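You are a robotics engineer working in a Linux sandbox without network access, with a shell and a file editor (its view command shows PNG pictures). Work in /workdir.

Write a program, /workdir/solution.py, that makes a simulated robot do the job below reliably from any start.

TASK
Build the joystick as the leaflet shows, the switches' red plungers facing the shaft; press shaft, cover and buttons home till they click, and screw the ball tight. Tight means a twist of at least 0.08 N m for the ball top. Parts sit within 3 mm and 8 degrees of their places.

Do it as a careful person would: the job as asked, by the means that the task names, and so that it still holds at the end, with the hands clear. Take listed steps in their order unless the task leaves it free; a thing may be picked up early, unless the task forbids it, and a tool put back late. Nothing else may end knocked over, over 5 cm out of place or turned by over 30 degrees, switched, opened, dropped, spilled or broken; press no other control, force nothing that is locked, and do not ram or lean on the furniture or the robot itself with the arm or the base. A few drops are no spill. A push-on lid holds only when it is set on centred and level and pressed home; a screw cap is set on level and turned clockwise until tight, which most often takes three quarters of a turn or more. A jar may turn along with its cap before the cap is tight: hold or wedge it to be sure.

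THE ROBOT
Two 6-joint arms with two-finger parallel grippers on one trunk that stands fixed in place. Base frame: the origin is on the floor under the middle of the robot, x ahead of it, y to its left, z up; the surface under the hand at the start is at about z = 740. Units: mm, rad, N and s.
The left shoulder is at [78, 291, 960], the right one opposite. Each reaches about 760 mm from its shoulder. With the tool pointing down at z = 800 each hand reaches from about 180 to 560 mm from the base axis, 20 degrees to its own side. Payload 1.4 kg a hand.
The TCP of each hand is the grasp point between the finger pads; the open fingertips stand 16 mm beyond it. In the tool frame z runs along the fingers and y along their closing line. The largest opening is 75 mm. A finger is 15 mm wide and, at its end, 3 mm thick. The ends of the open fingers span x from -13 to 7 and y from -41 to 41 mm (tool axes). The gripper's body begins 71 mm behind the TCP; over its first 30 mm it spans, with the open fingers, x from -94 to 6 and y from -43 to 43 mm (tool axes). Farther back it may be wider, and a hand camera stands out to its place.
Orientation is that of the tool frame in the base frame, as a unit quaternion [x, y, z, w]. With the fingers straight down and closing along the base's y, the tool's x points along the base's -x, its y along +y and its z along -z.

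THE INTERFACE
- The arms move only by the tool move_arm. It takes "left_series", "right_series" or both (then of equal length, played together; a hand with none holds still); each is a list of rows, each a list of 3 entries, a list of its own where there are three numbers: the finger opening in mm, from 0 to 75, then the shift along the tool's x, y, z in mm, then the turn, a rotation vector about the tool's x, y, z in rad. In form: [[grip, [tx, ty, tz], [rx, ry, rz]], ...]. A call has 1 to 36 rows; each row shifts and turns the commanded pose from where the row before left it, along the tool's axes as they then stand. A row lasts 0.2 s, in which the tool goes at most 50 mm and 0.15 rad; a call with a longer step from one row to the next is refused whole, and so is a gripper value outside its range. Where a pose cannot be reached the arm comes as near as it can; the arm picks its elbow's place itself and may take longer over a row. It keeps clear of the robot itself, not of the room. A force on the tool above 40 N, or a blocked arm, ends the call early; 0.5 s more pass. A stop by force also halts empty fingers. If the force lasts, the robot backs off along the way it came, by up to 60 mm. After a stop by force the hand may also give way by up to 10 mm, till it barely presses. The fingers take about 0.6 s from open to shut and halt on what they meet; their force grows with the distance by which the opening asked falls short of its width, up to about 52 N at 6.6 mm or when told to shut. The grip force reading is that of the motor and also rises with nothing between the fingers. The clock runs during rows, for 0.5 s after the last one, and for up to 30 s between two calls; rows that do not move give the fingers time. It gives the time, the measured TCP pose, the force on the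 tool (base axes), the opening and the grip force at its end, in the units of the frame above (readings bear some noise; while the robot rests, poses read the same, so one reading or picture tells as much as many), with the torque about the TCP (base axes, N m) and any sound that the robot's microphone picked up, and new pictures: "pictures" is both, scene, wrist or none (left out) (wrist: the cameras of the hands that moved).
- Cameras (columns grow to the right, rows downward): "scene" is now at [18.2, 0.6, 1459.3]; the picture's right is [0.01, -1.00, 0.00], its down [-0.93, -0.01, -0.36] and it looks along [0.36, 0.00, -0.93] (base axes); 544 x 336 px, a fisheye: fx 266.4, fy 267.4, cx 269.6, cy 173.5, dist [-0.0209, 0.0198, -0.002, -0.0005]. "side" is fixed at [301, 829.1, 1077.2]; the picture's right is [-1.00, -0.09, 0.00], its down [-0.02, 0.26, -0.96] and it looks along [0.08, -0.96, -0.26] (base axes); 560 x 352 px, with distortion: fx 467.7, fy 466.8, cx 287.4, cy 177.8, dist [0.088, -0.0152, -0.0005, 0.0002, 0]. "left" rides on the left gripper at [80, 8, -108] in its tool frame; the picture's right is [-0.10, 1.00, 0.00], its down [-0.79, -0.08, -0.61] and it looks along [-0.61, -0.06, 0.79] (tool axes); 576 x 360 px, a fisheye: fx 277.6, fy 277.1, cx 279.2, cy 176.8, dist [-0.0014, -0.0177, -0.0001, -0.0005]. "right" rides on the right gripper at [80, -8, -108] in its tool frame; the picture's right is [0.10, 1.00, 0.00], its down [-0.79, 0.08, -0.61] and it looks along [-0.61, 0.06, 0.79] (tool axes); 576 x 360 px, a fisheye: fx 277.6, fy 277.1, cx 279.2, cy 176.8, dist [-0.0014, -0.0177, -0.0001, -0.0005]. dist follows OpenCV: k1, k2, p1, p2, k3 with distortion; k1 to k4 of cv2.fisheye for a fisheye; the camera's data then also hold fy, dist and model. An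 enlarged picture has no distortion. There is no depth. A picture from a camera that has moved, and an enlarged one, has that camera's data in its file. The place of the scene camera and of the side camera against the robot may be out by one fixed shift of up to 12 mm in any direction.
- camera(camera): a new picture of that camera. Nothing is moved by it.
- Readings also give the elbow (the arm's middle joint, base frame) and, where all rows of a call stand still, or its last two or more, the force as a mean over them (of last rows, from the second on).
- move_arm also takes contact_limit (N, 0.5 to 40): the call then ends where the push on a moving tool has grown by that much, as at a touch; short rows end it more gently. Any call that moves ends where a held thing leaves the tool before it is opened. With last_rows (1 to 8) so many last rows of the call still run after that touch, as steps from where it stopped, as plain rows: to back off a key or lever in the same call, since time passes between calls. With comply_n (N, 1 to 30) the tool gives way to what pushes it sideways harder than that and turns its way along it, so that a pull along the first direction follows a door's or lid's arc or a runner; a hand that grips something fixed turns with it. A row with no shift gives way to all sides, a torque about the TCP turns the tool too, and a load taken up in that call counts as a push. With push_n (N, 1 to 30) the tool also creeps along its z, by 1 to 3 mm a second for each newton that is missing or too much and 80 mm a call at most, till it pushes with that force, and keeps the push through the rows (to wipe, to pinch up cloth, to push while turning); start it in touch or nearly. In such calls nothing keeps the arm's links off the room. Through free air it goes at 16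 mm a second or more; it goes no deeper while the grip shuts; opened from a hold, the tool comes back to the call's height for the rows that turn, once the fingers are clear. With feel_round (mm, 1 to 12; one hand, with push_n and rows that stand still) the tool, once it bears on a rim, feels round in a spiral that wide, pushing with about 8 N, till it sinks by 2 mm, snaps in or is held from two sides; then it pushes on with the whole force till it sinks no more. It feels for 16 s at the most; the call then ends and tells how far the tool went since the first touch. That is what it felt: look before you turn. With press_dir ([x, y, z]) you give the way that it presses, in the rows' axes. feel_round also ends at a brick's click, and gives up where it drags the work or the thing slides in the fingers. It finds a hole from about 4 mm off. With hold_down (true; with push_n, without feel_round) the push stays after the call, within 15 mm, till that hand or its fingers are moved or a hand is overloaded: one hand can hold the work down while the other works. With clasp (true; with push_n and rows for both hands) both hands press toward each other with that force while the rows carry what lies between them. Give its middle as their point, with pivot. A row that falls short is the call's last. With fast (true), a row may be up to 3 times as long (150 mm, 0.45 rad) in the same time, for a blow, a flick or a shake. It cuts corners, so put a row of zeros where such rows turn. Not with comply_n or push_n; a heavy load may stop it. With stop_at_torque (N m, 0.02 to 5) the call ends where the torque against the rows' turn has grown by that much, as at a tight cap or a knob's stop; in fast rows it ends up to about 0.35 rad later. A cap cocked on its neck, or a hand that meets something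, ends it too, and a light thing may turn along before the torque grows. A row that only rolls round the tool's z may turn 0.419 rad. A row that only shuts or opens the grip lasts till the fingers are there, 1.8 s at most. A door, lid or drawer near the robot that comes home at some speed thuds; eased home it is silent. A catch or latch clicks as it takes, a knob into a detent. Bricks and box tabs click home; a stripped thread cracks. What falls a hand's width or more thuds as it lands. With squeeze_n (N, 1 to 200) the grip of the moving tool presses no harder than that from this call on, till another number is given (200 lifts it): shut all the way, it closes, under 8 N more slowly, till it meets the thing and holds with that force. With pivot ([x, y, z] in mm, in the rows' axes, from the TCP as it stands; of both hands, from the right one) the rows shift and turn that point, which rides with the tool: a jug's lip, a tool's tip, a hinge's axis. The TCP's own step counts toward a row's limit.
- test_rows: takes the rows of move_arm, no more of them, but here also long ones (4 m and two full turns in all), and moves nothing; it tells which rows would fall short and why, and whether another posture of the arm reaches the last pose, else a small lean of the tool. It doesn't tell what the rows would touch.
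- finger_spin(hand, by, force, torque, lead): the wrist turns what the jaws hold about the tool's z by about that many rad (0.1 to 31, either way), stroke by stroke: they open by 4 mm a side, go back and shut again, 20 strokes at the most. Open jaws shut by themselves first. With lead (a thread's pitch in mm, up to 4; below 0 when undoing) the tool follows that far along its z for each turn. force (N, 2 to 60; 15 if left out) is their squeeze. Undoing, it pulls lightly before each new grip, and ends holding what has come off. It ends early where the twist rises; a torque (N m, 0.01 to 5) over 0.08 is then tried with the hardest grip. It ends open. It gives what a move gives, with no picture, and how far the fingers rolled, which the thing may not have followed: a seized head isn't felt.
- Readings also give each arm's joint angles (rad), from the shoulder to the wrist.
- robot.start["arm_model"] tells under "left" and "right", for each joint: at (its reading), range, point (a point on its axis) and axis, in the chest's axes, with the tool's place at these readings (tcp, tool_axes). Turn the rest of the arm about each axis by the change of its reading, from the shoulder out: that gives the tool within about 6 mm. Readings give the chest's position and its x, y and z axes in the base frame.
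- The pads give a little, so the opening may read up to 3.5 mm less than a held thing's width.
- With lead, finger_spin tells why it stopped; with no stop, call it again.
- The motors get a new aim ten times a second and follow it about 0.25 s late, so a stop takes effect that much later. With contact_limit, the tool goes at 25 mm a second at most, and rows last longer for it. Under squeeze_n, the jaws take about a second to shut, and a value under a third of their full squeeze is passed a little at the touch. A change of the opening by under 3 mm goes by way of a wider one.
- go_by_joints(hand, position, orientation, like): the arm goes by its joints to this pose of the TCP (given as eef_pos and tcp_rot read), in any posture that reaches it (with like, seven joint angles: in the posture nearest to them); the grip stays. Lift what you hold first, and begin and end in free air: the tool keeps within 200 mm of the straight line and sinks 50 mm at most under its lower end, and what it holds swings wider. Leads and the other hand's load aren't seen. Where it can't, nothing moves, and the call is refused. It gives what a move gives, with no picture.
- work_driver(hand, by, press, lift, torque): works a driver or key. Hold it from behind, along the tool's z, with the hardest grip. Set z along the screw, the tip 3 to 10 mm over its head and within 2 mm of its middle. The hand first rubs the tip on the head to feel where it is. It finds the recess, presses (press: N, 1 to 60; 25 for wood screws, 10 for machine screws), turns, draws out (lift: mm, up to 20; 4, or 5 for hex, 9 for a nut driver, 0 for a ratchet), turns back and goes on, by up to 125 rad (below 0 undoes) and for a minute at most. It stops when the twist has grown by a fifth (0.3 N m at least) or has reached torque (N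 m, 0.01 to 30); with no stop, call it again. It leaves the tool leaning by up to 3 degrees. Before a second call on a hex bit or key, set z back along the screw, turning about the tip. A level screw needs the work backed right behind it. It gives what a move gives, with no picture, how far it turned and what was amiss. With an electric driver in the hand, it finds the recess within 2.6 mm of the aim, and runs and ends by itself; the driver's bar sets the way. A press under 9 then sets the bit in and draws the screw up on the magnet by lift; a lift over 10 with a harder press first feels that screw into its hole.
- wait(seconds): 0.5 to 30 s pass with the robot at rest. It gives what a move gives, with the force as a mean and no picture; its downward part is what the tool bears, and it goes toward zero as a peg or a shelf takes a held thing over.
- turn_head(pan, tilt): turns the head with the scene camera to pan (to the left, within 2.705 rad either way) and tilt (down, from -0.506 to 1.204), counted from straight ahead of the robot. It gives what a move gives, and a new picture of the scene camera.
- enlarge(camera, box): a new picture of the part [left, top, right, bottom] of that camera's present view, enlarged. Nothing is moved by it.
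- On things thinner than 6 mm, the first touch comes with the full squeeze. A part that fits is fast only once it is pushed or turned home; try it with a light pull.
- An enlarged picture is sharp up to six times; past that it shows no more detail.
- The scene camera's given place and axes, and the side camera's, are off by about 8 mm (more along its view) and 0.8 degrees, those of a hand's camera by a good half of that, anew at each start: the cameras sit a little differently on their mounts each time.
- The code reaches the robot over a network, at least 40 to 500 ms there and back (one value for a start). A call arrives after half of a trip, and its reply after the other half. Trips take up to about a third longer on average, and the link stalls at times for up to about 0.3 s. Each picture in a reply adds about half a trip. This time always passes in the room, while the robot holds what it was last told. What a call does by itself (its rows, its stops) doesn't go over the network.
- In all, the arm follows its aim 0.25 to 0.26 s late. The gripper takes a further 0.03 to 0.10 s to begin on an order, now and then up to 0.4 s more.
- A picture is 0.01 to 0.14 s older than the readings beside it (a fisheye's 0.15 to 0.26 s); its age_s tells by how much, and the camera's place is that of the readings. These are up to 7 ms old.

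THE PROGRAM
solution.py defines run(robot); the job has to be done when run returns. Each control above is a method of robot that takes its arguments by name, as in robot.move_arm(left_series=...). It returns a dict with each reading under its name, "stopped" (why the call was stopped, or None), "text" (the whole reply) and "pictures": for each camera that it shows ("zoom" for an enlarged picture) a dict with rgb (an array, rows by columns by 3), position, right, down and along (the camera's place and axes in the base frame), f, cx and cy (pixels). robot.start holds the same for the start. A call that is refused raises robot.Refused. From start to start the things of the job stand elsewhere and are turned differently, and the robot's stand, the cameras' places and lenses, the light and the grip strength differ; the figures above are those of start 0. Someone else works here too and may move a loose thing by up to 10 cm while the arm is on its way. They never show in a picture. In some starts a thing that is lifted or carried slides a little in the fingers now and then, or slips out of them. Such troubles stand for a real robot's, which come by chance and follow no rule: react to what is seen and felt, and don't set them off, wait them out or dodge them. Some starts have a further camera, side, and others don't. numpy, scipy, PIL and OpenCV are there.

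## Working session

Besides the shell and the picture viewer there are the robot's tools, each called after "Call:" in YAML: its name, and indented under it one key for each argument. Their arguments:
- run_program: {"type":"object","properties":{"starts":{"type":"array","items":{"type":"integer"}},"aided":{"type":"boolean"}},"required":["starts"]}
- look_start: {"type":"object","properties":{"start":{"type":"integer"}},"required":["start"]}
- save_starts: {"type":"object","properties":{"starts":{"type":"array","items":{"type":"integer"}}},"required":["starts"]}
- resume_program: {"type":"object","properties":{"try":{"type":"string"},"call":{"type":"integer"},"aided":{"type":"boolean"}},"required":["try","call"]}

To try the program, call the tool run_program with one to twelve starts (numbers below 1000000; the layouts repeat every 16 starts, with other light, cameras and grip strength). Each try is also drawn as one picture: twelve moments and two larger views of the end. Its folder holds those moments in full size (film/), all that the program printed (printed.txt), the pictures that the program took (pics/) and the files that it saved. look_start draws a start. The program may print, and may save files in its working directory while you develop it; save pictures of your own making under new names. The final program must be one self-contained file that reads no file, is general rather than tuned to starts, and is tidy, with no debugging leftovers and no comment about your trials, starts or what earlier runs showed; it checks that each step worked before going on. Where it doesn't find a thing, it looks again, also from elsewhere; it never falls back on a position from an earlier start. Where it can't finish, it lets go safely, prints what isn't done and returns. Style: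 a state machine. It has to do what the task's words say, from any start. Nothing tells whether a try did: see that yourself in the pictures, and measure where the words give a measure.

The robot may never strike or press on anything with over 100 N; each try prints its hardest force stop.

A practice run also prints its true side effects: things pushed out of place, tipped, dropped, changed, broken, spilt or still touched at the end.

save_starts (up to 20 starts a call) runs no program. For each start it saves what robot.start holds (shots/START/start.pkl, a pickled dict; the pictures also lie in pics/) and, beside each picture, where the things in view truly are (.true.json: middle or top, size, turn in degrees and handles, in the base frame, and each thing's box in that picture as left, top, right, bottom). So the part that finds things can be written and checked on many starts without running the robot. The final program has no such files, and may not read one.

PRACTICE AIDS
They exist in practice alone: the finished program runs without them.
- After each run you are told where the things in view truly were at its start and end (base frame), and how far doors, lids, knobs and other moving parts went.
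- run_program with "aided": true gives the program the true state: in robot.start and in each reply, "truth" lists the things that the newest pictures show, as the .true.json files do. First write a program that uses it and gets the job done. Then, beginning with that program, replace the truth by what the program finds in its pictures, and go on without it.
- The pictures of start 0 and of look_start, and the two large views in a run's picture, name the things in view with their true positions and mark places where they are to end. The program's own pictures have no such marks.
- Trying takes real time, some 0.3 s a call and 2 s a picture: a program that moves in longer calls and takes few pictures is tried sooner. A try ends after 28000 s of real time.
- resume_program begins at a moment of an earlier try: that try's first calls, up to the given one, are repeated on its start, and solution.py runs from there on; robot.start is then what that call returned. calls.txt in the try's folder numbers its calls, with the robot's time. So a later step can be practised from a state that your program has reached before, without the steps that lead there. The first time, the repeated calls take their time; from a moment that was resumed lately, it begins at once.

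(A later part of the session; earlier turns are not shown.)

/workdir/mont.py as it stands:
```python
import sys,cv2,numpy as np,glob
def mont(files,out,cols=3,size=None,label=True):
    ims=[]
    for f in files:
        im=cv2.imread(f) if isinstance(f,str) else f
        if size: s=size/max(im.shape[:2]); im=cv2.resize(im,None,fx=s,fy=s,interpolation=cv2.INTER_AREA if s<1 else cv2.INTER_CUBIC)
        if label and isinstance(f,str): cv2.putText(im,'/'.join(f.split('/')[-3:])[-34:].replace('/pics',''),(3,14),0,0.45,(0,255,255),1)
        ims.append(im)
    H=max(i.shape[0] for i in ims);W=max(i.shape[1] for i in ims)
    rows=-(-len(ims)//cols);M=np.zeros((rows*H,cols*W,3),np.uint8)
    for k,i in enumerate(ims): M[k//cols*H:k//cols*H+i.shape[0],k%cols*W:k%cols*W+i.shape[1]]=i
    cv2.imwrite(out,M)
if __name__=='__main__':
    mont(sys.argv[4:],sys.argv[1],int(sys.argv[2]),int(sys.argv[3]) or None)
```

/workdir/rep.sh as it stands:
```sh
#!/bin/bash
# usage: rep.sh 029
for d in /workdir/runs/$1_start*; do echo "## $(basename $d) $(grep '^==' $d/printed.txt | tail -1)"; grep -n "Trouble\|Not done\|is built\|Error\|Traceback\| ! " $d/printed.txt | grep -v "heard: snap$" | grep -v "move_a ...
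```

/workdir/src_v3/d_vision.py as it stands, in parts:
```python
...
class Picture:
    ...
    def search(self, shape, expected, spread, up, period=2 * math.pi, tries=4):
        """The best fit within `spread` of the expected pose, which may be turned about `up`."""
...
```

```bash
cd /workdir; ./rep.sh 037 14; awk '/plan shaft/{f=1} f' runs/037_start124/printed.txt | grep -v "stops so far: [0-9]$" | cut -c1-190 | head -60
```

```text
## 037_start100 == finish call 680 clock 1325 real 2017
209:Trouble in peer: a pose is out of reach
439:The joystick is built.
## 037_start101 == finish call 623 clock 1182 real 1843
68:Trouble in fetch: the switch is not where it was
390:The joystick is built.
## 037_start108 == finish call 777 clock 1757 real 2492
30:Trouble in align: a pose is out of reach
363:Trouble in align: the button is not seen in the fingers
389:Trouble in align: the button is not seen in the fingers
549:The joystick is built.
## 037_start112 == finish call 650 clock 1242 real 1936
394:The joystick is built.
## 037_start124 == finish call 348 clock 1007 real 1753
207:Trouble in insert: the shaft does not go in
292:Trouble in insert: the shaft does not go in
303:   ! 275 move_arm stopped in row 17 (left hand): the force on the tool passed its limit at 40 N (the readings are from after the stop); the commanded pose is now the 
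304:Trouble in set_down: stopped in row 17 (left hand): the force on the tool passed its limit at 40 N (the readings are from after the stop); the commanded pose is now t
316:Trouble in set_down: the shaft is not where it was
327:Trouble in fetch: the shaft is not where it was
338:Trouble in fetch: the shaft is not where it was
349:Trouble in fetch: the shaft is not where it was
352:Not done: shaft, ring, cover, button 1, button 2, sleeve, ball
## 037_start97 == finish call 756 clock 1273 real 1955
401:The joystick is built.
## 037_start98 == finish call 612 clock 1368 real 1983
266:Trouble in fetch: the button stands otherwise than was planned for
395:The joystick is built.
## 037_start99 == finish call 676 clock 1237 real 1887
414:The joystick is built.
147 plan shaft shaft left (0, 0, 66) 1.05 5.6 [676.3  -6.7 746.1] False 0.0
== fetch call 147 clock 340 real 519
150 see holder 0.88 170 [ 2.  -3.4  3.4 -0.5 -0.   0.1]
152 see holder 0.94 141 [ 0.9  0.8  1.8 -0.1 -0.   0.2]
153 down [-0.6  0.5 -0.  -0.   0.1 -0.1] [-0.   6.5 -1.9  0.1  0.2  0.3]
154 grip 8.9 9.8
== carry call 155 clock 364 real 544
158 load shaft 0.74 0.84 0.84 138 [-1.5 -0.1 -2.5  2.9  1.8  1.5] [-1.5 -0.1 -2.5  2.9  1.8  1.5]
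158 see base 0.61 227 [ 1.1  1.1  1.9  0.2 -0.3  0.2]
== align call 158 clock 368 real 557
160 load shaft 0.88 0.86 0.88 137 [-0.2 -0.2 -0.  -1.8  0.3 -1.1] [-0.1 -0.2 -0.4 -2.3  1.4 -1.2]
160 see base 0.64 230 [ 0.  -2.  -0.2  0.1  0.1  0.1]
160 hover [ 0.4  3.2 17.5  0.2  0.3  2.1] [-0.5  6.6 -0.5 -3.   0.3  0.5]
162 load shaft 0.7 0.79 0.79 153 [-3.   0.  -3.3  2.4 12.1  1.8] [-3.   0.  -3.3  2.4 12.1  1.8]
162 see base 0.68 233 [0.3 0.2 0.8 0.1 0.1 0.1]
162 hover [-2.6 -0.4 17.8  5.  11.4 -2.8] [-0.2  5.6 -0.5 -3.4 -1.4 -0.1]
164 load shaft 0.69 0.73 0.69 157 [ 0.   0.3 -0.  -0.1  0.   0. ] [ 1.1  0.5 -4.   1.2  5.8  0.6]
164 see base 0.7 198 [ 1.2 -1.  -0.8  0.1 -0.1  0.7]
164 hover [ 0.8  1.5 17.8  0.   0.  -0.4] [-0.9  4.4  1.1 -3.3  0.2  0.6]
== insert call 164 clock 394 real 602
166 peck [ 3.5 -1.1 17.2 -0.3 -1.4 -0. ] [-2.6  0.5  3.6]
== align call 166 clock 405 real 620
168 load shaft 0.66 0.73 0.73 169 [ 0.8  0.2 -5.4  0.2  5.1  0.2] [ 0.8  0.2 -5.4  0.2  5.1  0.2]
168 see base 0.78 198 [ 0.7 -0.1 -0.2 -0.   0.2 -0.2]
168 hover [-3.2  1.4 17.9  1.7  3.9  0.1] [-1.5  2.1  0.9  3.8  0.6  1.1]
170 load shaft 0.57 0.55 0.57 168 [ 0.3 -0.2 -0.   1.1 -0.2  0.1] [ 0.9 -0.1 -2.1  2.4  3.   0.4]
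170 see base 0.78 171 [ 0.1 -0.4 -0.8  0.1  0.2 -0.2]
170 hover [ 0.4 -0.5 18.9 -0.2 -0.3 -1. ] [-0.7  4.   1.2  1.6 -0.6  1.5]
== insert call 170 clock 415 real 654
172 peck [ 3.  -2.  18.1 -0.7 -1.5 -0.2] [-4.8  1.4  5.8]
== align call 172 clock 429 real 684
174 load shaft 0.57 0.58 0.57 164 [-0.3 -0.1 -0.   1.1  0.2  0.1] [ 0.8  0.2 -3.9 -0.   2.8  0. ]
174 see base 0.76 168 [-0.1 -0.6 -0.5  0.1  0.2 -0.1]
174 hover [ 1.2 -0.5 19.3 -0.4 -0.5 -1.2] [-0.8  3.8  0.6  4.   0.3  1.6]
== insert call 174 clock 432 real 702
176 peck [ 5.5 -1.2 18.9 -0.7 -1.8 -0.1] [-4.1  0.8  4.1]
== align call 176 clock 447 real 734
178 load shaft 0.56 0.61 0.61 163 [ 1.   0.2 -5.3 -0.4  4.1  0.2] [ 1.   0.2 -5.3 -0.4  4.1  0.2]
178 see base 0.76 169 [-0.4 -0.7 -0.4  0.1  0.3 -0.1]
178 hover [-1.1  0.7 19.6  1.   2.8  0.3] [-1.1  2.   2.7  4.   1.   1.2]
== insert call 178 clock 450 real 760
180 peck [ 3.6  0.4 19.4 -0.4 -0.8  0.2] [-3.2  1.4  9.7]
== align call 180 clock 467 real 795
182 load shaft 0.57 0.57 0.67 164 [-0.3  0.   0.  12.4  0.3  1.4] [-0.1  0.2 -2.4 -1.2 -0.1 -0.1]
182 see base 0.68 206 [-0.2 -0.8  0.2  0.1  0.3 -0.4]
182 hover [  2.9  -0.7  20.1  -0.4  -1.  -12.1] [-0.9  1.   4.1  4.   0.1  0.6]
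184 load shaft 0.63 0.64 0.63 154 [ 1.4 -0.1 -0.  -0.4 -0.  -0.1] [ 1.2  0.2 -3.7 -1.1  1.9  0.1]
184 see base 0.67 165 [-0.3 -0.3 -0.   0.2  0.3  0.6]
184 hover [ 1.4  1.  18.1 -0.5 -0.8  0.2] [-1.8  0.9  3.1  4.   0.7  1.3]
186 load shaft 0.62 0.67 0.67 145 [ 0.8  0.2 -3.1  0.2 -2.3  0. ] [ 0.8  0.2 -3.1  0.2 -2.3  0. ]
186 see base 0.64 156 [-0.3  0.3  0.2  0.2  0.1  0.5]
186 hover [-2.   0.1 17.7 -0.6 -2.5 -0. ] [-2.2  1.1  3.2  4.   0.7  0.3]
== insert call 186 clock 494 real 881
188 peck [ 2.4 -0.3 17.5 -0.4 -1.7  0.2] [-2.8  0.3  3.3]
== align call 188 clock 508 real 902
190 load shaft 0.65 0.65 0.65 154 [ 1.4 -0.   0.   0.1  1.  -0. ] [ 1.2  0.1 -2.7  0.2  3.7  0.1]
190 see base 0.59 144 [ 0.6  0.9  0.1  0.2  0.2 -0.1]
190 hover [ 0.9 -1.5 17.2 -0.2  0.3  0.1] [-1.7 -0.3  3.7  4.  -0.9  1. ]
192 load shaft 0.7 0.66 0.7 152 [ 0.7 -0.1  0.   0.1  0.8 -0.2] [ 0.3  0.1 -2.1 -1.3  3.2 -0.2]
192 see base 0.61 146 [0.3 0.8 0.3 0.1 0.1 0. ]
```

```bash
cd /workdir && ls runs/037_start124/*.jpg | grep -i "v1[5-9]" | tr '\n' ' '; python3 mont.py /tmp/m.png 3 520 runs/037_start124/v158_load.jpg runs/037_start124/v160_load.jpg runs/037_start124/v162_load.jpg runs/037_start124/v164_load.jpg runs/037_start124/v168_load.jpg runs/037_start124/v174_load.jpg; awk '/plan shaft/{f=1} f' runs/037_start124/printed.txt | grep -v "stops so far: [0-9]$" | cut -c1-190 | sed -n '61,175p' | grep -v "see base\|^== align\|^== insert"
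```

```text
runs/037_start124/v150_see.jpg runs/037_start124/v152_see.jpg runs/037_start124/v158_load.jpg runs/037_start124/v158_see.jpg runs/037_start124/v160_load.jpg runs/037_start124/v160_see.jpg runs/037_start124/v162_load.jpg runs/037_start124/v162_see.jpg runs/037_start124/v164_load.jpg runs/037_start124/v164_see.jpg runs/037_start124/v168_load.jpg runs/037_start124/v168_see.jpg runs/037_start124/v170_load.jpg runs/037_start124/v170_see.jpg runs/037_start124/v174_load.jpg runs/037_start124/v174_see.jpg runs/037_start124/v178_load.jpg runs/037_start124/v178_see.jpg runs/037_start124/v182_load.jpg runs/037_start124/v182_see.jpg runs/037_start124/v184_load.jpg runs/037_start124/v184_see.jpg runs/037_start124/v186_load.jpg runs/037_start124/v186_see.jpg runs/037_start124/v190_load.jpg runs/037_start124/v190_see.jpg runs/037_start124/v192_load.jpg runs/037_start124/v192_see.jpg runs/037_start124/v196_load.jpg runs/037_start124/v196_see.jpg 192 hover [ 0.4 -1.1 16.4 -0.   0.9 -0. ] [-1.2  0.5  5.   1.3 -1.5  1.2]
194 peck [ 1.8 -1.1 15.4 -0.3 -1.   0.2] [-1.8  0.6  4.9]
196 load shaft 0.67 0.69 0.67 155 [ 0.6  0.  -0.   0.2 -0.4  0. ] [ 1.1  0.2 -1.8  0.1  0.8  0.1]
196 hover [ 1.  -0.8 15.6 -0.2 -0.6 -0.4] [-0.6 -1.3  5.5  3.7 -2.7  0.9]
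198 peck [ 2.2 -2.7 14.8 -0.2 -0.9 -0.2] [-2.2  0.9  3.8]
200 load shaft 0.69 0.67 0.69 143 [ 0.4 -0.1 -0.1 -1.  -0.5 -0.1] [ 0.9  0.1 -2.3 -1.2  1.   0.1]
200 hover [ 0.5 -1.  15.1  0.2 -0.5  0.6] [-1.1 -2.3  5.5  3.  -1.1  1.9]
Trouble in insert: the shaft does not go in
== recover call 200 clock 563 real 1035
   T ('k base', 588, 123, 756, 83, 0) ('switch', 550, 131, 769, 82, 0) ('switch', 595, 120, 769, -97, 0) ('switch', 578, 147, 769, -8, 0) ('switch', 566, 103, 769, 173, 0) ('r ring', 468, 13
== survey call 201 clock 577 real 1054
210 survey []
== look_around call 210 clock 583 real 1084
== sight call 210 clock 583 real 1084
== choose call 210 clock 583 real 1084
== choose_again call 210 clock 583 real 1084
== carry call 210 clock 583 real 1084
213 load shaft 0.72 0.63 0.72 151 [-0.   0.4 -0.  -1.4 -0.   0.1] [ 0.5 -0.   0.3 -1.3 -1.  -0.4]
215 load shaft 0.71 0.71 0.71 143 [ 0.2 -0.4 -0.   1.6 -0.1 -0. ] [ 0.5 -0.4 -0.6  1.5  0.1 -0.1]
215 hover [-5.5 -0.2 15.  -0.3  0.1 -1.6] [-0.3 -0.7  2.8  1.6 -2.2  1.4]
217 load shaft 0.68 0.68 0.68 144 [ 0.1 -0.1 -0.  -0.  -0.  -0.2] [ 0.2 -0.1 -0.5 -0.   0.3 -0.2]
217 hover [-0.1  2.  14.9 -0.3  0.1 -0.3] [-1.2 -1.6  1.4  4.   0.3  1.3]
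219 load shaft 0.67 0.68 0.67 142 [ 0.1 -0.1 -0.   0.5 -0.2  0.1] [ 0.4  0.  -1.5  0.7  0.7  0.2]
219 hover [-2.   0.5 14.7  0.1  0.1 -0.4] [-1.6 -1.5 -0.   3.6  0.6  1.3]
221 peck [-0.3  0.  13.   0.1 -0.4  0.2] [-3.9  1.   5.3]
223 load shaft 0.65 0.65 0.65 142 [-0.1 -0.  -0.  -0.5  0.  -0.1] [ 0.1  0.2 -2.3  0.   1.9  0.1]
223 hover [-1.8 -0.2 14.4 -0.1  0.2  0.7] [-0.7 -2.8 -1.2  4.  -1.2  0.6]
225 load shaft 0.59 0.67 0.59 154 [ 0.2  0.  -0.  -1.6 -0.1 -0.3] [ 0.6  0.2 -1.8 -0.3  1.  -0. ]
225 hover [-2.4 -1.2 15.3  0.1  0.1  1.6] [ 0.3 -2.7 -2.1  3.6 -2.   0.8]
227 load shaft 0.63 0.7 0.63 161 [ 0.3  0.1 -0.  -0.5 -0.4  0. ] [ 0.7  0.2 -1.9  2.2  1.   0.5]
227 hover [-1.1 -0.9 14.7  0.1 -0.2  0.3] [ 1.  -2.7 -2.3  2.1 -2.   0.3]
229 peck [ 1.2 -0.2 12.9 -0.1 -0.5  0.1] [-0.3 -1.   2.8]
231 load shaft 0.57 0.6 0.57 155 [-0.2 -0.2 -0.  -0.5  0.3 -0.4] [ 0.6  0.1 -3.8 -0.   2.9 -0.2]
231 hover [-1.7  0.  14.6 -0.2  0.6  0.9] [ 1.4 -3.6 -2.4  1.6 -2.  -0.6]
233 load shaft 0.62 0.64 0.62 154 [-0.3  0.  -0.1  0.5  0.4  0.3] [-0.3  0.2 -4.2  2.2  4.1  0.6]
233 hover [-0.3 -1.3 17.3  0.3  0.5 -0.8] [ 1.4 -2.9 -2.5  0.8 -2.  -0.6]
235 peck [ 2.8 -1.1 13.8 -0.2 -0.8 -0.2] [-4.5  1.   4.6]
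237 load shaft 0.5 0.66 0.66 154 [ 1.   0.2 -5.1  3.2  3.3  0.5] [ 1.   0.2 -5.1  3.2  3.3  0.5]
237 hover [-5.   2.  14.9  0.6  3.  -2.6] [ 0.9 -4.9 -1.7  2.  -1.2  0.1]
239 load shaft 0.62 0.63 0.62 155 [-0.1  0.1  0.  -0.4  0.4 -0.1] [-1.   0.1 -0.7 -1.2  1.9 -0.1]
239 hover [ 1.   2.8 18.2 -0.   0.7  0.2] [ 0.3 -2.4 -2.5 -0.2 -0.5  0. ]
241 load shaft 0.66 0.65 0.66 155 [ 0.5 -0.  -0.   0.1 -0.4  0.1] [ 0.1  0.  -1.2  0.   1.   0.2]
241 hover [ 0.  -0.3 18.9 -0.  -0.5  0. ] [ 0.7  0.1 -2.4 -2.4 -1.8 -0.2]
243 peck [ 3.  -0.9 17.5 -0.1 -0.9 -0.1] [-1.7  1.2  7.2]
245 load shaft 0.68 0.68 0.68 154 [-0.2 -0.  -0.   0.1  0.1  0. ] [-0.1 -0.  -0.6  0.1  0.5  0.1]
245 hover [ 1.2 -2.9 16.7  0.1 -0.3 -0. ] [ 1.1 -1.6 -1.2  0.2 -1.4  0.4]
247 load shaft 0.67 0.67 0.67 154 [-0.2  0.1 -0.   0.1  0.3 -0.1] [-0.1  0.1 -0.5  0.1  0.7 -0. ]
247 hover [ 0.5 -1.9 16.6 -0.2  0.2 -0.5] [ 1.6 -2.8 -0.   1.  -1.   0.3]
249 load shaft 0.67 0.66 0.67 154 [ 0.2 -0.  -0.  -0.4 -0.2 -0. ] [ 0.4  0.1 -1.2 -1.2  0.6 -0. ]
249 hover [ 0.3 -0.2 16.5  0.1 -0.1  0.2] [ 2.2 -2.   0.3 -0.5 -0.9  0.8]
251 peck [ 2.2 -1.2 18.4 -0.5 -1.1 -0.1] [-1.5  0.5  5.3]
253 load shaft 0.64 0.65 0.64 154 [-0.1  0.  -0.   0.1 -0.   0.1] [ 0.4  0.1 -0.6  0.   0.1  0.1]
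253 hover [-0.  -0.1 16.8  0.  -0.1 -0.2] [ 2.4 -2.4 -0.1  1.  -1.6  0.8]
255 peck [ 1.5 -0.7 17.9 -0.1 -0.9 -0.1] [-3.6  0.2  9.4]
257 load shaft 0.66 0.66 0.66 152 [ 0.3  0.1 -0.  -1.  -0.2 -0.1] [ 0.5  0.2 -0.9  0.1  0.3 -0. ]
257 hover [-0.  -0.  16.5  0.1 -0.4  0.8] [ 2.  -2.6 -0.6  2.6 -1.1  1.9]
259 peck [ 2.3 -2.9 16.7 -0.3 -0.7 -0.1] [-2.3  0.3  6.8]
261 load shaft 0.66 0.67 0.66 155 [ 0.  -0.1 -0.   1.1 -0.   0. ] [ 0.1 -0.1 -0.5  0.   0.3 -0. ]
261 hover [ 1.  -0.3 15.7  0.  -0.1 -1.3] [ 2.5 -4.3  1.2  2.8 -1.1  2.6]
Trouble in insert: the shaft does not go in
== recover call 261 clock 813 real 1478
   T ('k base', 588, 123, 756, 83, 0) ('switch', 551, 131, 769, 82, 0) ('switch', 595, 120, 769, -97, 0) ('switch', 579, 147, 769, -8, 0) ('switch', 566, 103, 769, 173, 0) ('r ring', 468, 13
== survey call 262 clock 823 real 1488
271 survey []
== look_around call 271 clock 829 real 1510
== sight call 271 clock 829 real 1510
== choose call 271 clock 829 real 1510
== choose_again call 271 clock 829 real 1510
== set_down call 271 clock 829 real 1511
274 load shaft 0.46 0.69 0.69 152 [ 2.  -1.3  5.8 -2.7  7.3 -0.7] [ 2.  -1.3  5.8 -2.7  7.3 -0.7]
   ! 275 move_arm stopped in row 17 (left hand): the force on the tool passed its limit at 40 N (the readings are from after the stop); the commanded pose is now the measured one
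Trouble in set_down: stopped in row 17 (left hand): the force on the tool passed its limit at 40 N (the readings are from after the stop); the commanded pose is now the measured one
== recover call 275 clock 853 real 1535
   T ('k base', 588, 123, 756, 83, 0) ('switch', 551, 131, 769, 82, 0) ('switch', 595, 120, 769, -97, 0) ('switch', 579, 147, 769, -8, 0) ('switch', 566, 103, 769, 173, 0) ('r ring', 468, 13
== survey call 276 clock 859 real 1541
```

View /tmp/m.png

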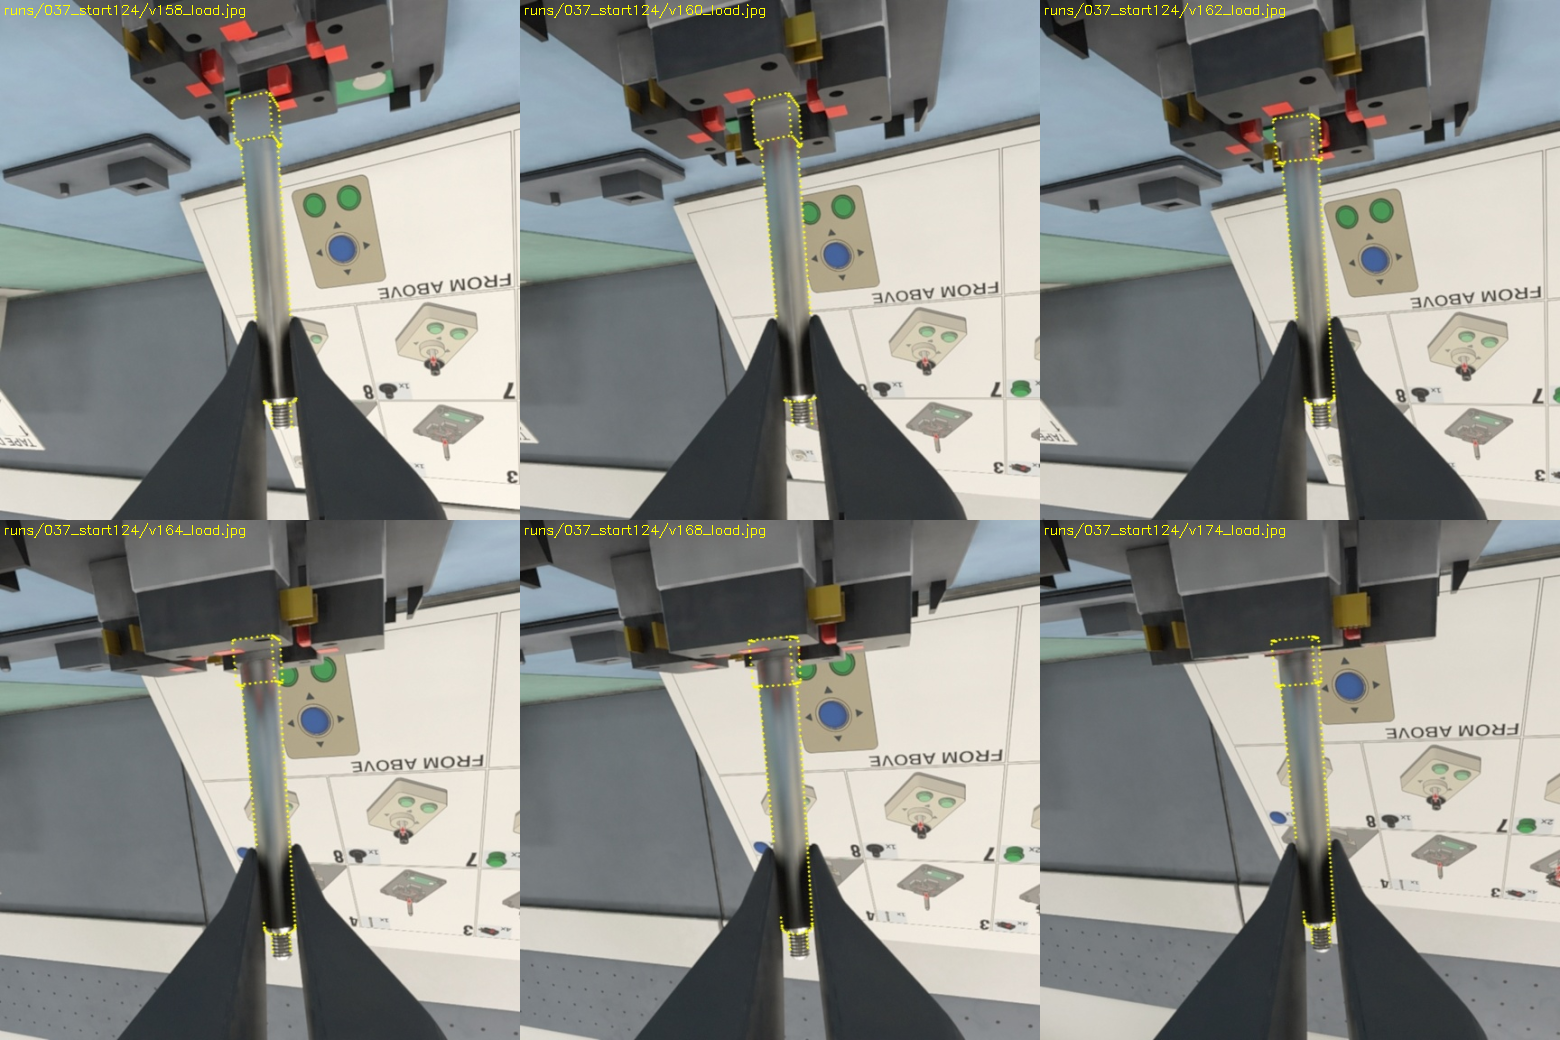

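```bash
cd /workdir && cat > /tmp/sl.py <<'E'
import glob,re,numpy as np
for d in sorted(glob.glob('/workdir/runs/03[347]_start*')):
    if '124' in d: continue
    first=True;tilt=''
    for l in open(d+'/printed.txt'):
        w=l.split()
        if len(w)>2 and w[1]=='plan': tilt=re.search(r'\) (\S+)',l).group(1)
        if len(w)>2 and w[1]=='grip': first=True
        if len(w)>2 and w[1]=='load':
            v=[float(x) for x in re.sub(r'[\[\]]',' ',l).split()[3:]]
            s=np.array(v[4:10])
            if np.abs(s[:3]).max()>1.8 or np.abs(s[3:]).max()>3: print(d[-12:],w[0],w[2],tilt,'first' if first else '     ',v[:3],s)
            first=False
E
python3 /tmp/sl.py
```

```text
/033_start83 91 switch 0.55 first [0.45, 0.4, 0.88] [  0.6  -0.3  -0.9  -8.2   0.3 -13.3]
/033_start83 142 switch 0.7 first [0.42, 0.42, 0.83] [ -0.1   0.6  -0.5 -11.6  -0.2 -13.5]
/033_start84 798 button 0.38 first [0.7, 0.91, 0.7] [-3.9  0.2 -0.3 -0.  -1.1  0. ]
/033_start84 861 ball 0.2 first [0.59, 0.89, 0.89] [-0.5 -0.1 -2.3 -0.1  0.3  0.3]
/034_start86 336 ball 0.38 first [0.45, 0.85, 0.85] [-2.1 -0.1 -3.1 -0.   1.5  0.2]
/034_start87 167 shaft 0.38 first [0.84, 0.89, 0.89] [ 0.2 -0.2 -2.6 -0.   1.5 -0.6]
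/034_start87 280 button -0.0 first [0.67, 0.89, 0.89] [-0.2 -0.4  2.6  0.3  0.4 -0. ]
/034_start90 145 switch 0.38 first [0.66, 0.83, 0.83] [-0.1 -0.2 -3.1  0.1  0.2 -0.3]
/034_start90 257 button -0.0 first [0.65, 0.89, 0.89] [-1.6 -0.2  3.   0.6  0.8 -0.2]
/034_start91 194 shaft 0.55       [0.7, 0.77, 0.77] [ 0.3 -0.1 -3.3  0.   0.  -0.1]
/034_start91 312 button -0.0 first [0.79, 0.95, 0.79] [ 1.9  0.1  0.1 -0.4  0.2  0. ]
/034_start91 363 sleeve 0.38 first [0.83, 0.92, 0.83] [-2.3 -0.3 -0.8  0.   0.6 -0. ]
/034_start93 154 switch 0.2 first [0.88, 0.9, 0.88] [-2.6  0.2 -0.2  0.  -1.4  0.2]
/034_start93 156 switch 0.2       [0.81, 0.92, 0.92] [ 1.7 -0.4 -2.3 -0.1  0.9 -0.7]
/034_start96 225 switch -0.0 first [0.77, 0.92, 0.92] [-2.7 -0.1  2.4 -0.1 -0.5  0.1]
037_start100 189 shaft -0.0 first [0.89, 0.89, 0.89] [-2.2 -0.2 -0.1  0.1 -0.1  0.9]
037_start100 400 button 0.55 first [0.82, 0.91, 0.82] [-2.7  0.1 -0.3  0.  -0.6 -0. ]
037_start100 465 ball 0.2 first [0.55, 0.91, 0.91] [-0.6  0.2 -2.5 -0.   0.4 -0.8]
037_start108 146 switch 0.38       [0.73, 0.8, 0.8] [ 1.7 -0.1 -2.3 -0.3  0.5 -0.1]
037_start108 221 shaft 1.05 first [0.73, 0.81, 0.81] [-1.3 -0.  -0.8  0.1  3.9  0.3]
037_start108 421 button 0.7       [0.46, 0.53, 0.53] [-1.7 -0.3  2.4 -0.  -0.   0.3]
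037_start108 423 button 0.7       [0.43, 0.48, 0.48] [ 2.7  0.9 -3.6 -0.   0.7  0.2]
037_start108 425 button 0.7       [0.39, 0.44, 0.44] [ 7.   1.  -9.  -0.4  0.8 -1.2]
037_start108 438 button 0.7       [0.6, 0.8, 0.8] [-2.  -0.9  2.6  0.  -1.  -0.6]
037_start108 444 button 0.7       [0.37, 0.46, 0.46] [  8.1   1.7 -10.6  -2.4  -0.7  -3.7]
037_start108 446 button 0.7       [0.39, 0.52, 0.52] [-4.6 -1.6  6.1  0.2  1.   0.6]
037_start108 448 button 0.7       [0.41, 0.45, 0.45] [-1.9 -0.   2.6 -0.   0.9  0.8]
037_start108 507 sleeve 0.55 first [0.79, 0.87, 0.79] [-2.5 -0.1 -0.5 -0.  -0.2  0.1]
/037_start97 215 switch -0.0 first [0.32, 0.86, 0.86] [-0.2  0.8 -0.9  0.1 -0.3 16.8]
/037_start97 472 sleeve -0.0 first [0.72, 0.85, 0.85] [-2.6  0.4  2.4  0.3  0.2 -0. ]
/037_start99 108 switch 0.55 first [0.43, 0.88, 0.88] [  1.   -0.9  -1.2  -7.7   0.2 -13.4]
/037_start99 177 switch 0.7 first [0.44, 0.81, 0.81] [  0.    0.2  -0.7  -9.1   0.2 -11.6]
/037_start99 199 switch 0.2 first [0.78, 0.88, 0.88] [-3.1 -0.   3.4  0.3 -0.5 -0.5]
```

```bash
cd /workdir && grep -v "stops so far: [0-9]$" runs/037_start108/printed.txt | cut -c1-170 | sed -n '18,34p'; echo ...; awk '/plan shaft/{f=1} /plan ring/{f=0} f' runs/037_start108/printed.txt | grep -v "^== align\|^== insert" | cut -c1-150 | head -60; echo ...; sed -n 345,392p runs/037_start108/printed.txt | cut -c1-150 | grep -v "^== \| T "
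```

```text
 34 down [ 0.4 -0.5 -0.6 -0.1 -0.2  0.2] [ 0.1  3.4 -2.4  0.9  0.1 -0.3]
 35 grip 33.3 33.8
== carry call 36 clock 72 real 125
 39 load switch 0.83 0.83 0.83 241 [-0.2  0.2  0.1 -0.   0.7 -0. ] [-0.4  0.1  0.4  0.   0.7 -0.1]
 39 see base 0.86 721 [ 6.4 -4.7  6.3 -0.2 -0.   0.3]
== align call 39 clock 76 real 137
 41 load switch 0.78 0.78 0.78 239 [-0.1 -0.1  0.  -0.9 -0.  -1. ] [ 0.3 -0.4 -0.5  1.4  0.3  1.1]
 41 see base 0.85 666 [2.1 0.1 0.5 0.  0.2 0.1]
 41 hover [-2.6  0.3 12.1  0.5 -0.   1.2] [-0.1  3.3 -4.9  2.5 -0.2 -0.8]
 43 load switch 0.76 0.81 0.76 242 [-0.3  0.1 -0.1  1.1 -1.5  1.8] [ 0.9  0.4 -2.  -0.  -1.6  0.2]
 43 see base 0.8 672 [ 0.9  0.9  0.2 -0.   0.2  0.2]
 43 hover [-4.   0.8  9.5 -0.3 -0.9 -2.1] [ 0.1  7.  -5.5  4.  -0.8 -0.9]
Trouble in align: a pose is out of reach
== recover call 43 clock 88 real 157
   T ('k base', 587, 123, 756, 83, 0) ('switch', 427, 67, 745, 79, 0) ('switch', 589, 120, 778, -99, 0) ('switch', 380, 125, 745, -3, 0) ('switch', 511, -21, 745, -136, 0
 44 pull [ 0.5 -1.2  9.1] [ 0.1 -0.1  0.1]
== survey call 44 clock 93 real 162
...
208 plan shaft shaft left (0, 0, 66) 1.05 5.62 [676.9  -9.8 746.1] False 0.0
== fetch call 208 clock 456 real 714
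211 see holder 0.89 212 [ 0.1 -3.9  3.4 -0.5  0.   0. ]
213 see holder 0.9 172 [ 0.1  0.7  1.8 -0.1  0.   0.5]
214 down [ 1.1  0.4  3.2 -0.1 -0.2  0. ] [ 0.5  2.6  0.1 -4.  -0.1  0.4]
215 down [ 1.  -0.3  1.4 -0.2 -0.3 -0.1] [ 0.2  2.7  0.3 -2.4  0.8  0.5]
216 down [ 1.6 -0.6 -0.2 -0.2 -0.2 -0.1] [-0.1  0.6  3.2 -1.9  1.7  0.4]
217 grip 8.8 9.8
== carry call 218 clock 486 real 746
221 load shaft 0.73 0.81 0.81 148 [-1.3 -0.  -0.8  0.1  3.9  0.3] [-1.3 -0.  -0.8  0.1  3.9  0.3]
221 see base 0.61 262 [ 2.2  1.1  1.4  0.1 -0.   0.7]
223 load shaft 0.83 0.78 0.83 149 [-0.5 -0.1  0.1 -0.9  0.7 -0.5] [-0.6 -0.1  0.5 -3.2  0.3 -1.5]
223 see base 0.62 279 [ 0.4  0.6  0.8  0.  -0.4  0.2]
223 hover [-0.3 -0.3 18.1  0.4  1.2  1. ] [ 0.2  2.   2.8 -3.3  1.5  0.3]
225 peck [-1.8  0.6  5.4 -0.   0.3 -0. ] [ 1.8 -1.   0. ]
== lower call 225 clock 514 real 806
   ! 227 move_arm heard: snap
227 press 4 [-1.2  0.5 -0.  -0.2  0.3  0.1] [-3.1  0.6  5.7]
== release call 227 clock 519 real 820
== accept call 230 clock 526 real 828
   T ('k base', 587, 123, 756, 83, 0) ('switch', 549, 131, 769, 83, 0) ('switch', 594, 120, 769, -98, 0) ('switch', 577, 147, 769, -9, 0) ('switch', 5
== choose call 230 clock 526 real 828
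...
404 plan button 2 button left (0, 0, 21.2) 0.7 4.95 [376.5 107.6 739.9] False 0.0
408 see button 0.8 204 [ 0.8 -2.4  0.1 -0.2 -0.2  0. ]
411 see button 0.73 179 [-0.3 -0.7  0.2 -0.  -0.   0. ]
413 down [ 1.1  0.2  0.   0.1 -0.1  0. ] [-0.9  3.2 -0.7 -1.8  0.4  1. ]
414 grip 27.4 29
419 load button 0.71 0.74 0.71 190 [ 0.1 -0.2 -0.  -0.1 -0.3  0.1] [-0.9 -0.4  1.4  0.  -0.8 -0. ]
419 see base 0.83 212 [-0.3  1.1  1.  -0.2  0.   0.5]
421 load button 0.46 0.53 0.53 187 [-1.7 -0.3  2.4 -0.  -0.   0.3] [-1.7 -0.3  2.4 -0.  -0.   0.3]
421 see base 0.81 288 [-0.3 -0.2  0.5 -0.   0.  -0.3]
421 hover [ 2.8 -1.5 23.4  0.2 -0.2 -0.3] [-0.5  3.7 -1.1 -1.4 -0.   1.3]
423 load button 0.43 0.48 0.48 191 [ 2.7  0.9 -3.6 -0.   0.7  0.2] [ 2.7  0.9 -3.6 -0.   0.7  0.2]
423 see base 0.81 308 [-0.5 -1.1  0.7  0.  -0.  -0.2]
423 hover [-3.   3.  20.3  0.5  0.8 -0.2] [-0.3  0.5  1.5 -1.8  0.   1.6]
425 load button 0.39 0.44 0.44 207 [ 7.   1.  -9.  -0.4  0.8 -1.2] [ 7.   1.  -9.  -0.4  0.8 -1.2]
Trouble in align: the button is not seen in the fingers
435 survey []
438 load button 0.6 0.8 0.8 188 [-2.  -0.9  2.6  0.  -1.  -0.6] [-2.  -0.9  2.6  0.  -1.  -0.6]
438 see base 0.86 249 [ 1.1 -1.3  0.5 -0.2  0.1 -0. ]
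440 load button 0.58 0.66 0.58 187 [-0.   0.1  0.1  0.1  0.  -0.4] [-1.1 -0.1  1.7 -0.6 -0.4 -1.9]
440 see base 0.81 287 [ 0.3 -0.1  0.5 -0.   0.  -0. ]
440 hover [ 0.5  0.6 25.5 -0.4 -0.1  0.3] [-0.8  2.6 -1.5  0.2  0.2  1.8]
442 peck [ 0.2 -0.1 16.7 -0.1 -0.1  0.2] [-0.3  0.6  3.3]
444 load button 0.37 0.46 0.46 204 [  8.1   1.7 -10.6  -2.4  -0.7  -3.7] [  8.1   1.7 -10.6  -2.4  -0.7  -3.7]
444 see base 0.79 297 [ 0.6  0.5  0.7  0.  -0.  -0.2]
444 hover [-12.6   6.2  21.   -0.8  -0.2   4.5] [-0.7  0.7 -3.3  2.6  0.4  1.4]
446 load button 0.39 0.52 0.52 198 [-4.6 -1.6  6.1  0.2  1.   0.6] [-4.6 -1.6  6.1  0.2  1.   0.6]
446 see base 0.85 256 [ 0.4  0.5  0.3 -0.1  0.1 -0.2]
446 hover [ 6.6 -5.  24.8  0.5  0.1 -0.3] [-0.6  4.7 -5.5  4.  -0.3  1. ]
448 load button 0.41 0.45 0.45 189 [-1.9 -0.   2.6 -0.   0.9  0.8] [-1.9 -0.   2.6 -0.   0.9  0.8]
Trouble in align: the button is not seen in the fingers
449 pull [-1.4  0.3  4.4] [ 3.6 -1.  -0.4]
```

```bash
cd /workdir && d=runs/037_start108; python3 mont.py /tmp/m.png 4 400 $d/v419_load.jpg $d/v421_load.jpg $d/v423_load.jpg $d/v425_load.jpg $d/v438_load.jpg $d/v440_load.jpg $d/v444_load.jpg $d/v446_load.jpg;  sed -n 392,425p runs/037_start108/printed.txt | cut -c1-150 | grep -v " T "
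```

```text
449 pull [-1.4  0.3  4.4] [ 3.6 -1.  -0.4]
== survey call 450 clock 1051 real 1514
459 survey []
== look_around call 459 clock 1057 real 1536
== sight call 459 clock 1057 real 1536
== choose call 459 clock 1057 real 1536
== choose_again call 459 clock 1057 real 1536
== set_down call 459 clock 1057 real 1536
462 load button 0.54 0.7 0.54 194 [-1.   0.   0.2 -0.2 -0.5  0.4] [-2.1  0.1  1.7 -0.1 -1.1  1. ]
468 see button 0.72 202 [ 3.3 -0.2 -0.4  0.  -0.2  0. ]
== choose call 468 clock 1083 real 1558
468 plan button 2 button left (0, 0, 21.2) 0.7 5.0 [476.5 178.6 739.9] False 0.0
== fetch call 468 clock 1083 real 1561
471 see button 0.75 202 [ 0.5  1.  -0.5 -0.2 -0.2  0. ]
473 see button 0.79 186 [-0.3  0.4 -0.5 -0.1  0.1  0. ]
474 down [ 0.3 -0.9 -0.2  0.   0.1 -0. ] [ 1.2  1.8 -1.7 -0.4 -1.8  0.4]
475 grip 27.6 29
== carry call 476 clock 1103 real 1577
479 load button 0.61 0.81 0.61 199 [ 0.6 -0.5  0.   0.1 -0.1 -0.5] [-0.7 -0.9  1.9  0.1 -0.5 -1.1]
479 see base 0.84 229 [ 1.4  0.1  0.6 -0.1  0.  -0.1]
== align call 479 clock 1108 real 1587
481 load button 0.51 0.58 0.51 189 [-0.2  0.4  0.2 -0.   0.2  0.1] [-0.9  0.2  1.6  0.1  0.9 -0.1]
481 see base 0.83 289 [ 0.3 -0.   0.4 -0.   0.   0. ]
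481 hover [ 1.4  1.3 24.3 -0.   0.1 -0.2] [ 0.2  1.6 -0.1 -1.6 -0.5  1.1]
483 load button 0.47 0.47 0.47 190 [ 0.3 -0.3 -0.1  0.2 -0.  -0.5] [ 7.5  1.3 -9.7 -0.5 -0.5 -1.5]
483 see base 0.77 293 [ 0.3  0.1  0.4  0.  -0.   0.1]
483 hover [-0.7 -0.2 21.2 -0.4  0.4  0.3] [ 0.1  0.1  1.7 -3.1 -0.3  0.6]
== insert call 483 clock 1123 real 1614
485 peck [ 0.9 -0.6 11.7 -0.2 -0.1 -0. ] [ 2.1 -0.8  1.6]
== lower call 485 clock 1132 real 1625
486 low [ 1.5 -1.2  8.4 -0.1 -0.5 -0.1] [-8.   3.5  1.3]
== release call 486 clock 1135 real 1630
== press_home call 489 clock 1141 real 1636
   ! 492 move_arm heard: snap
```

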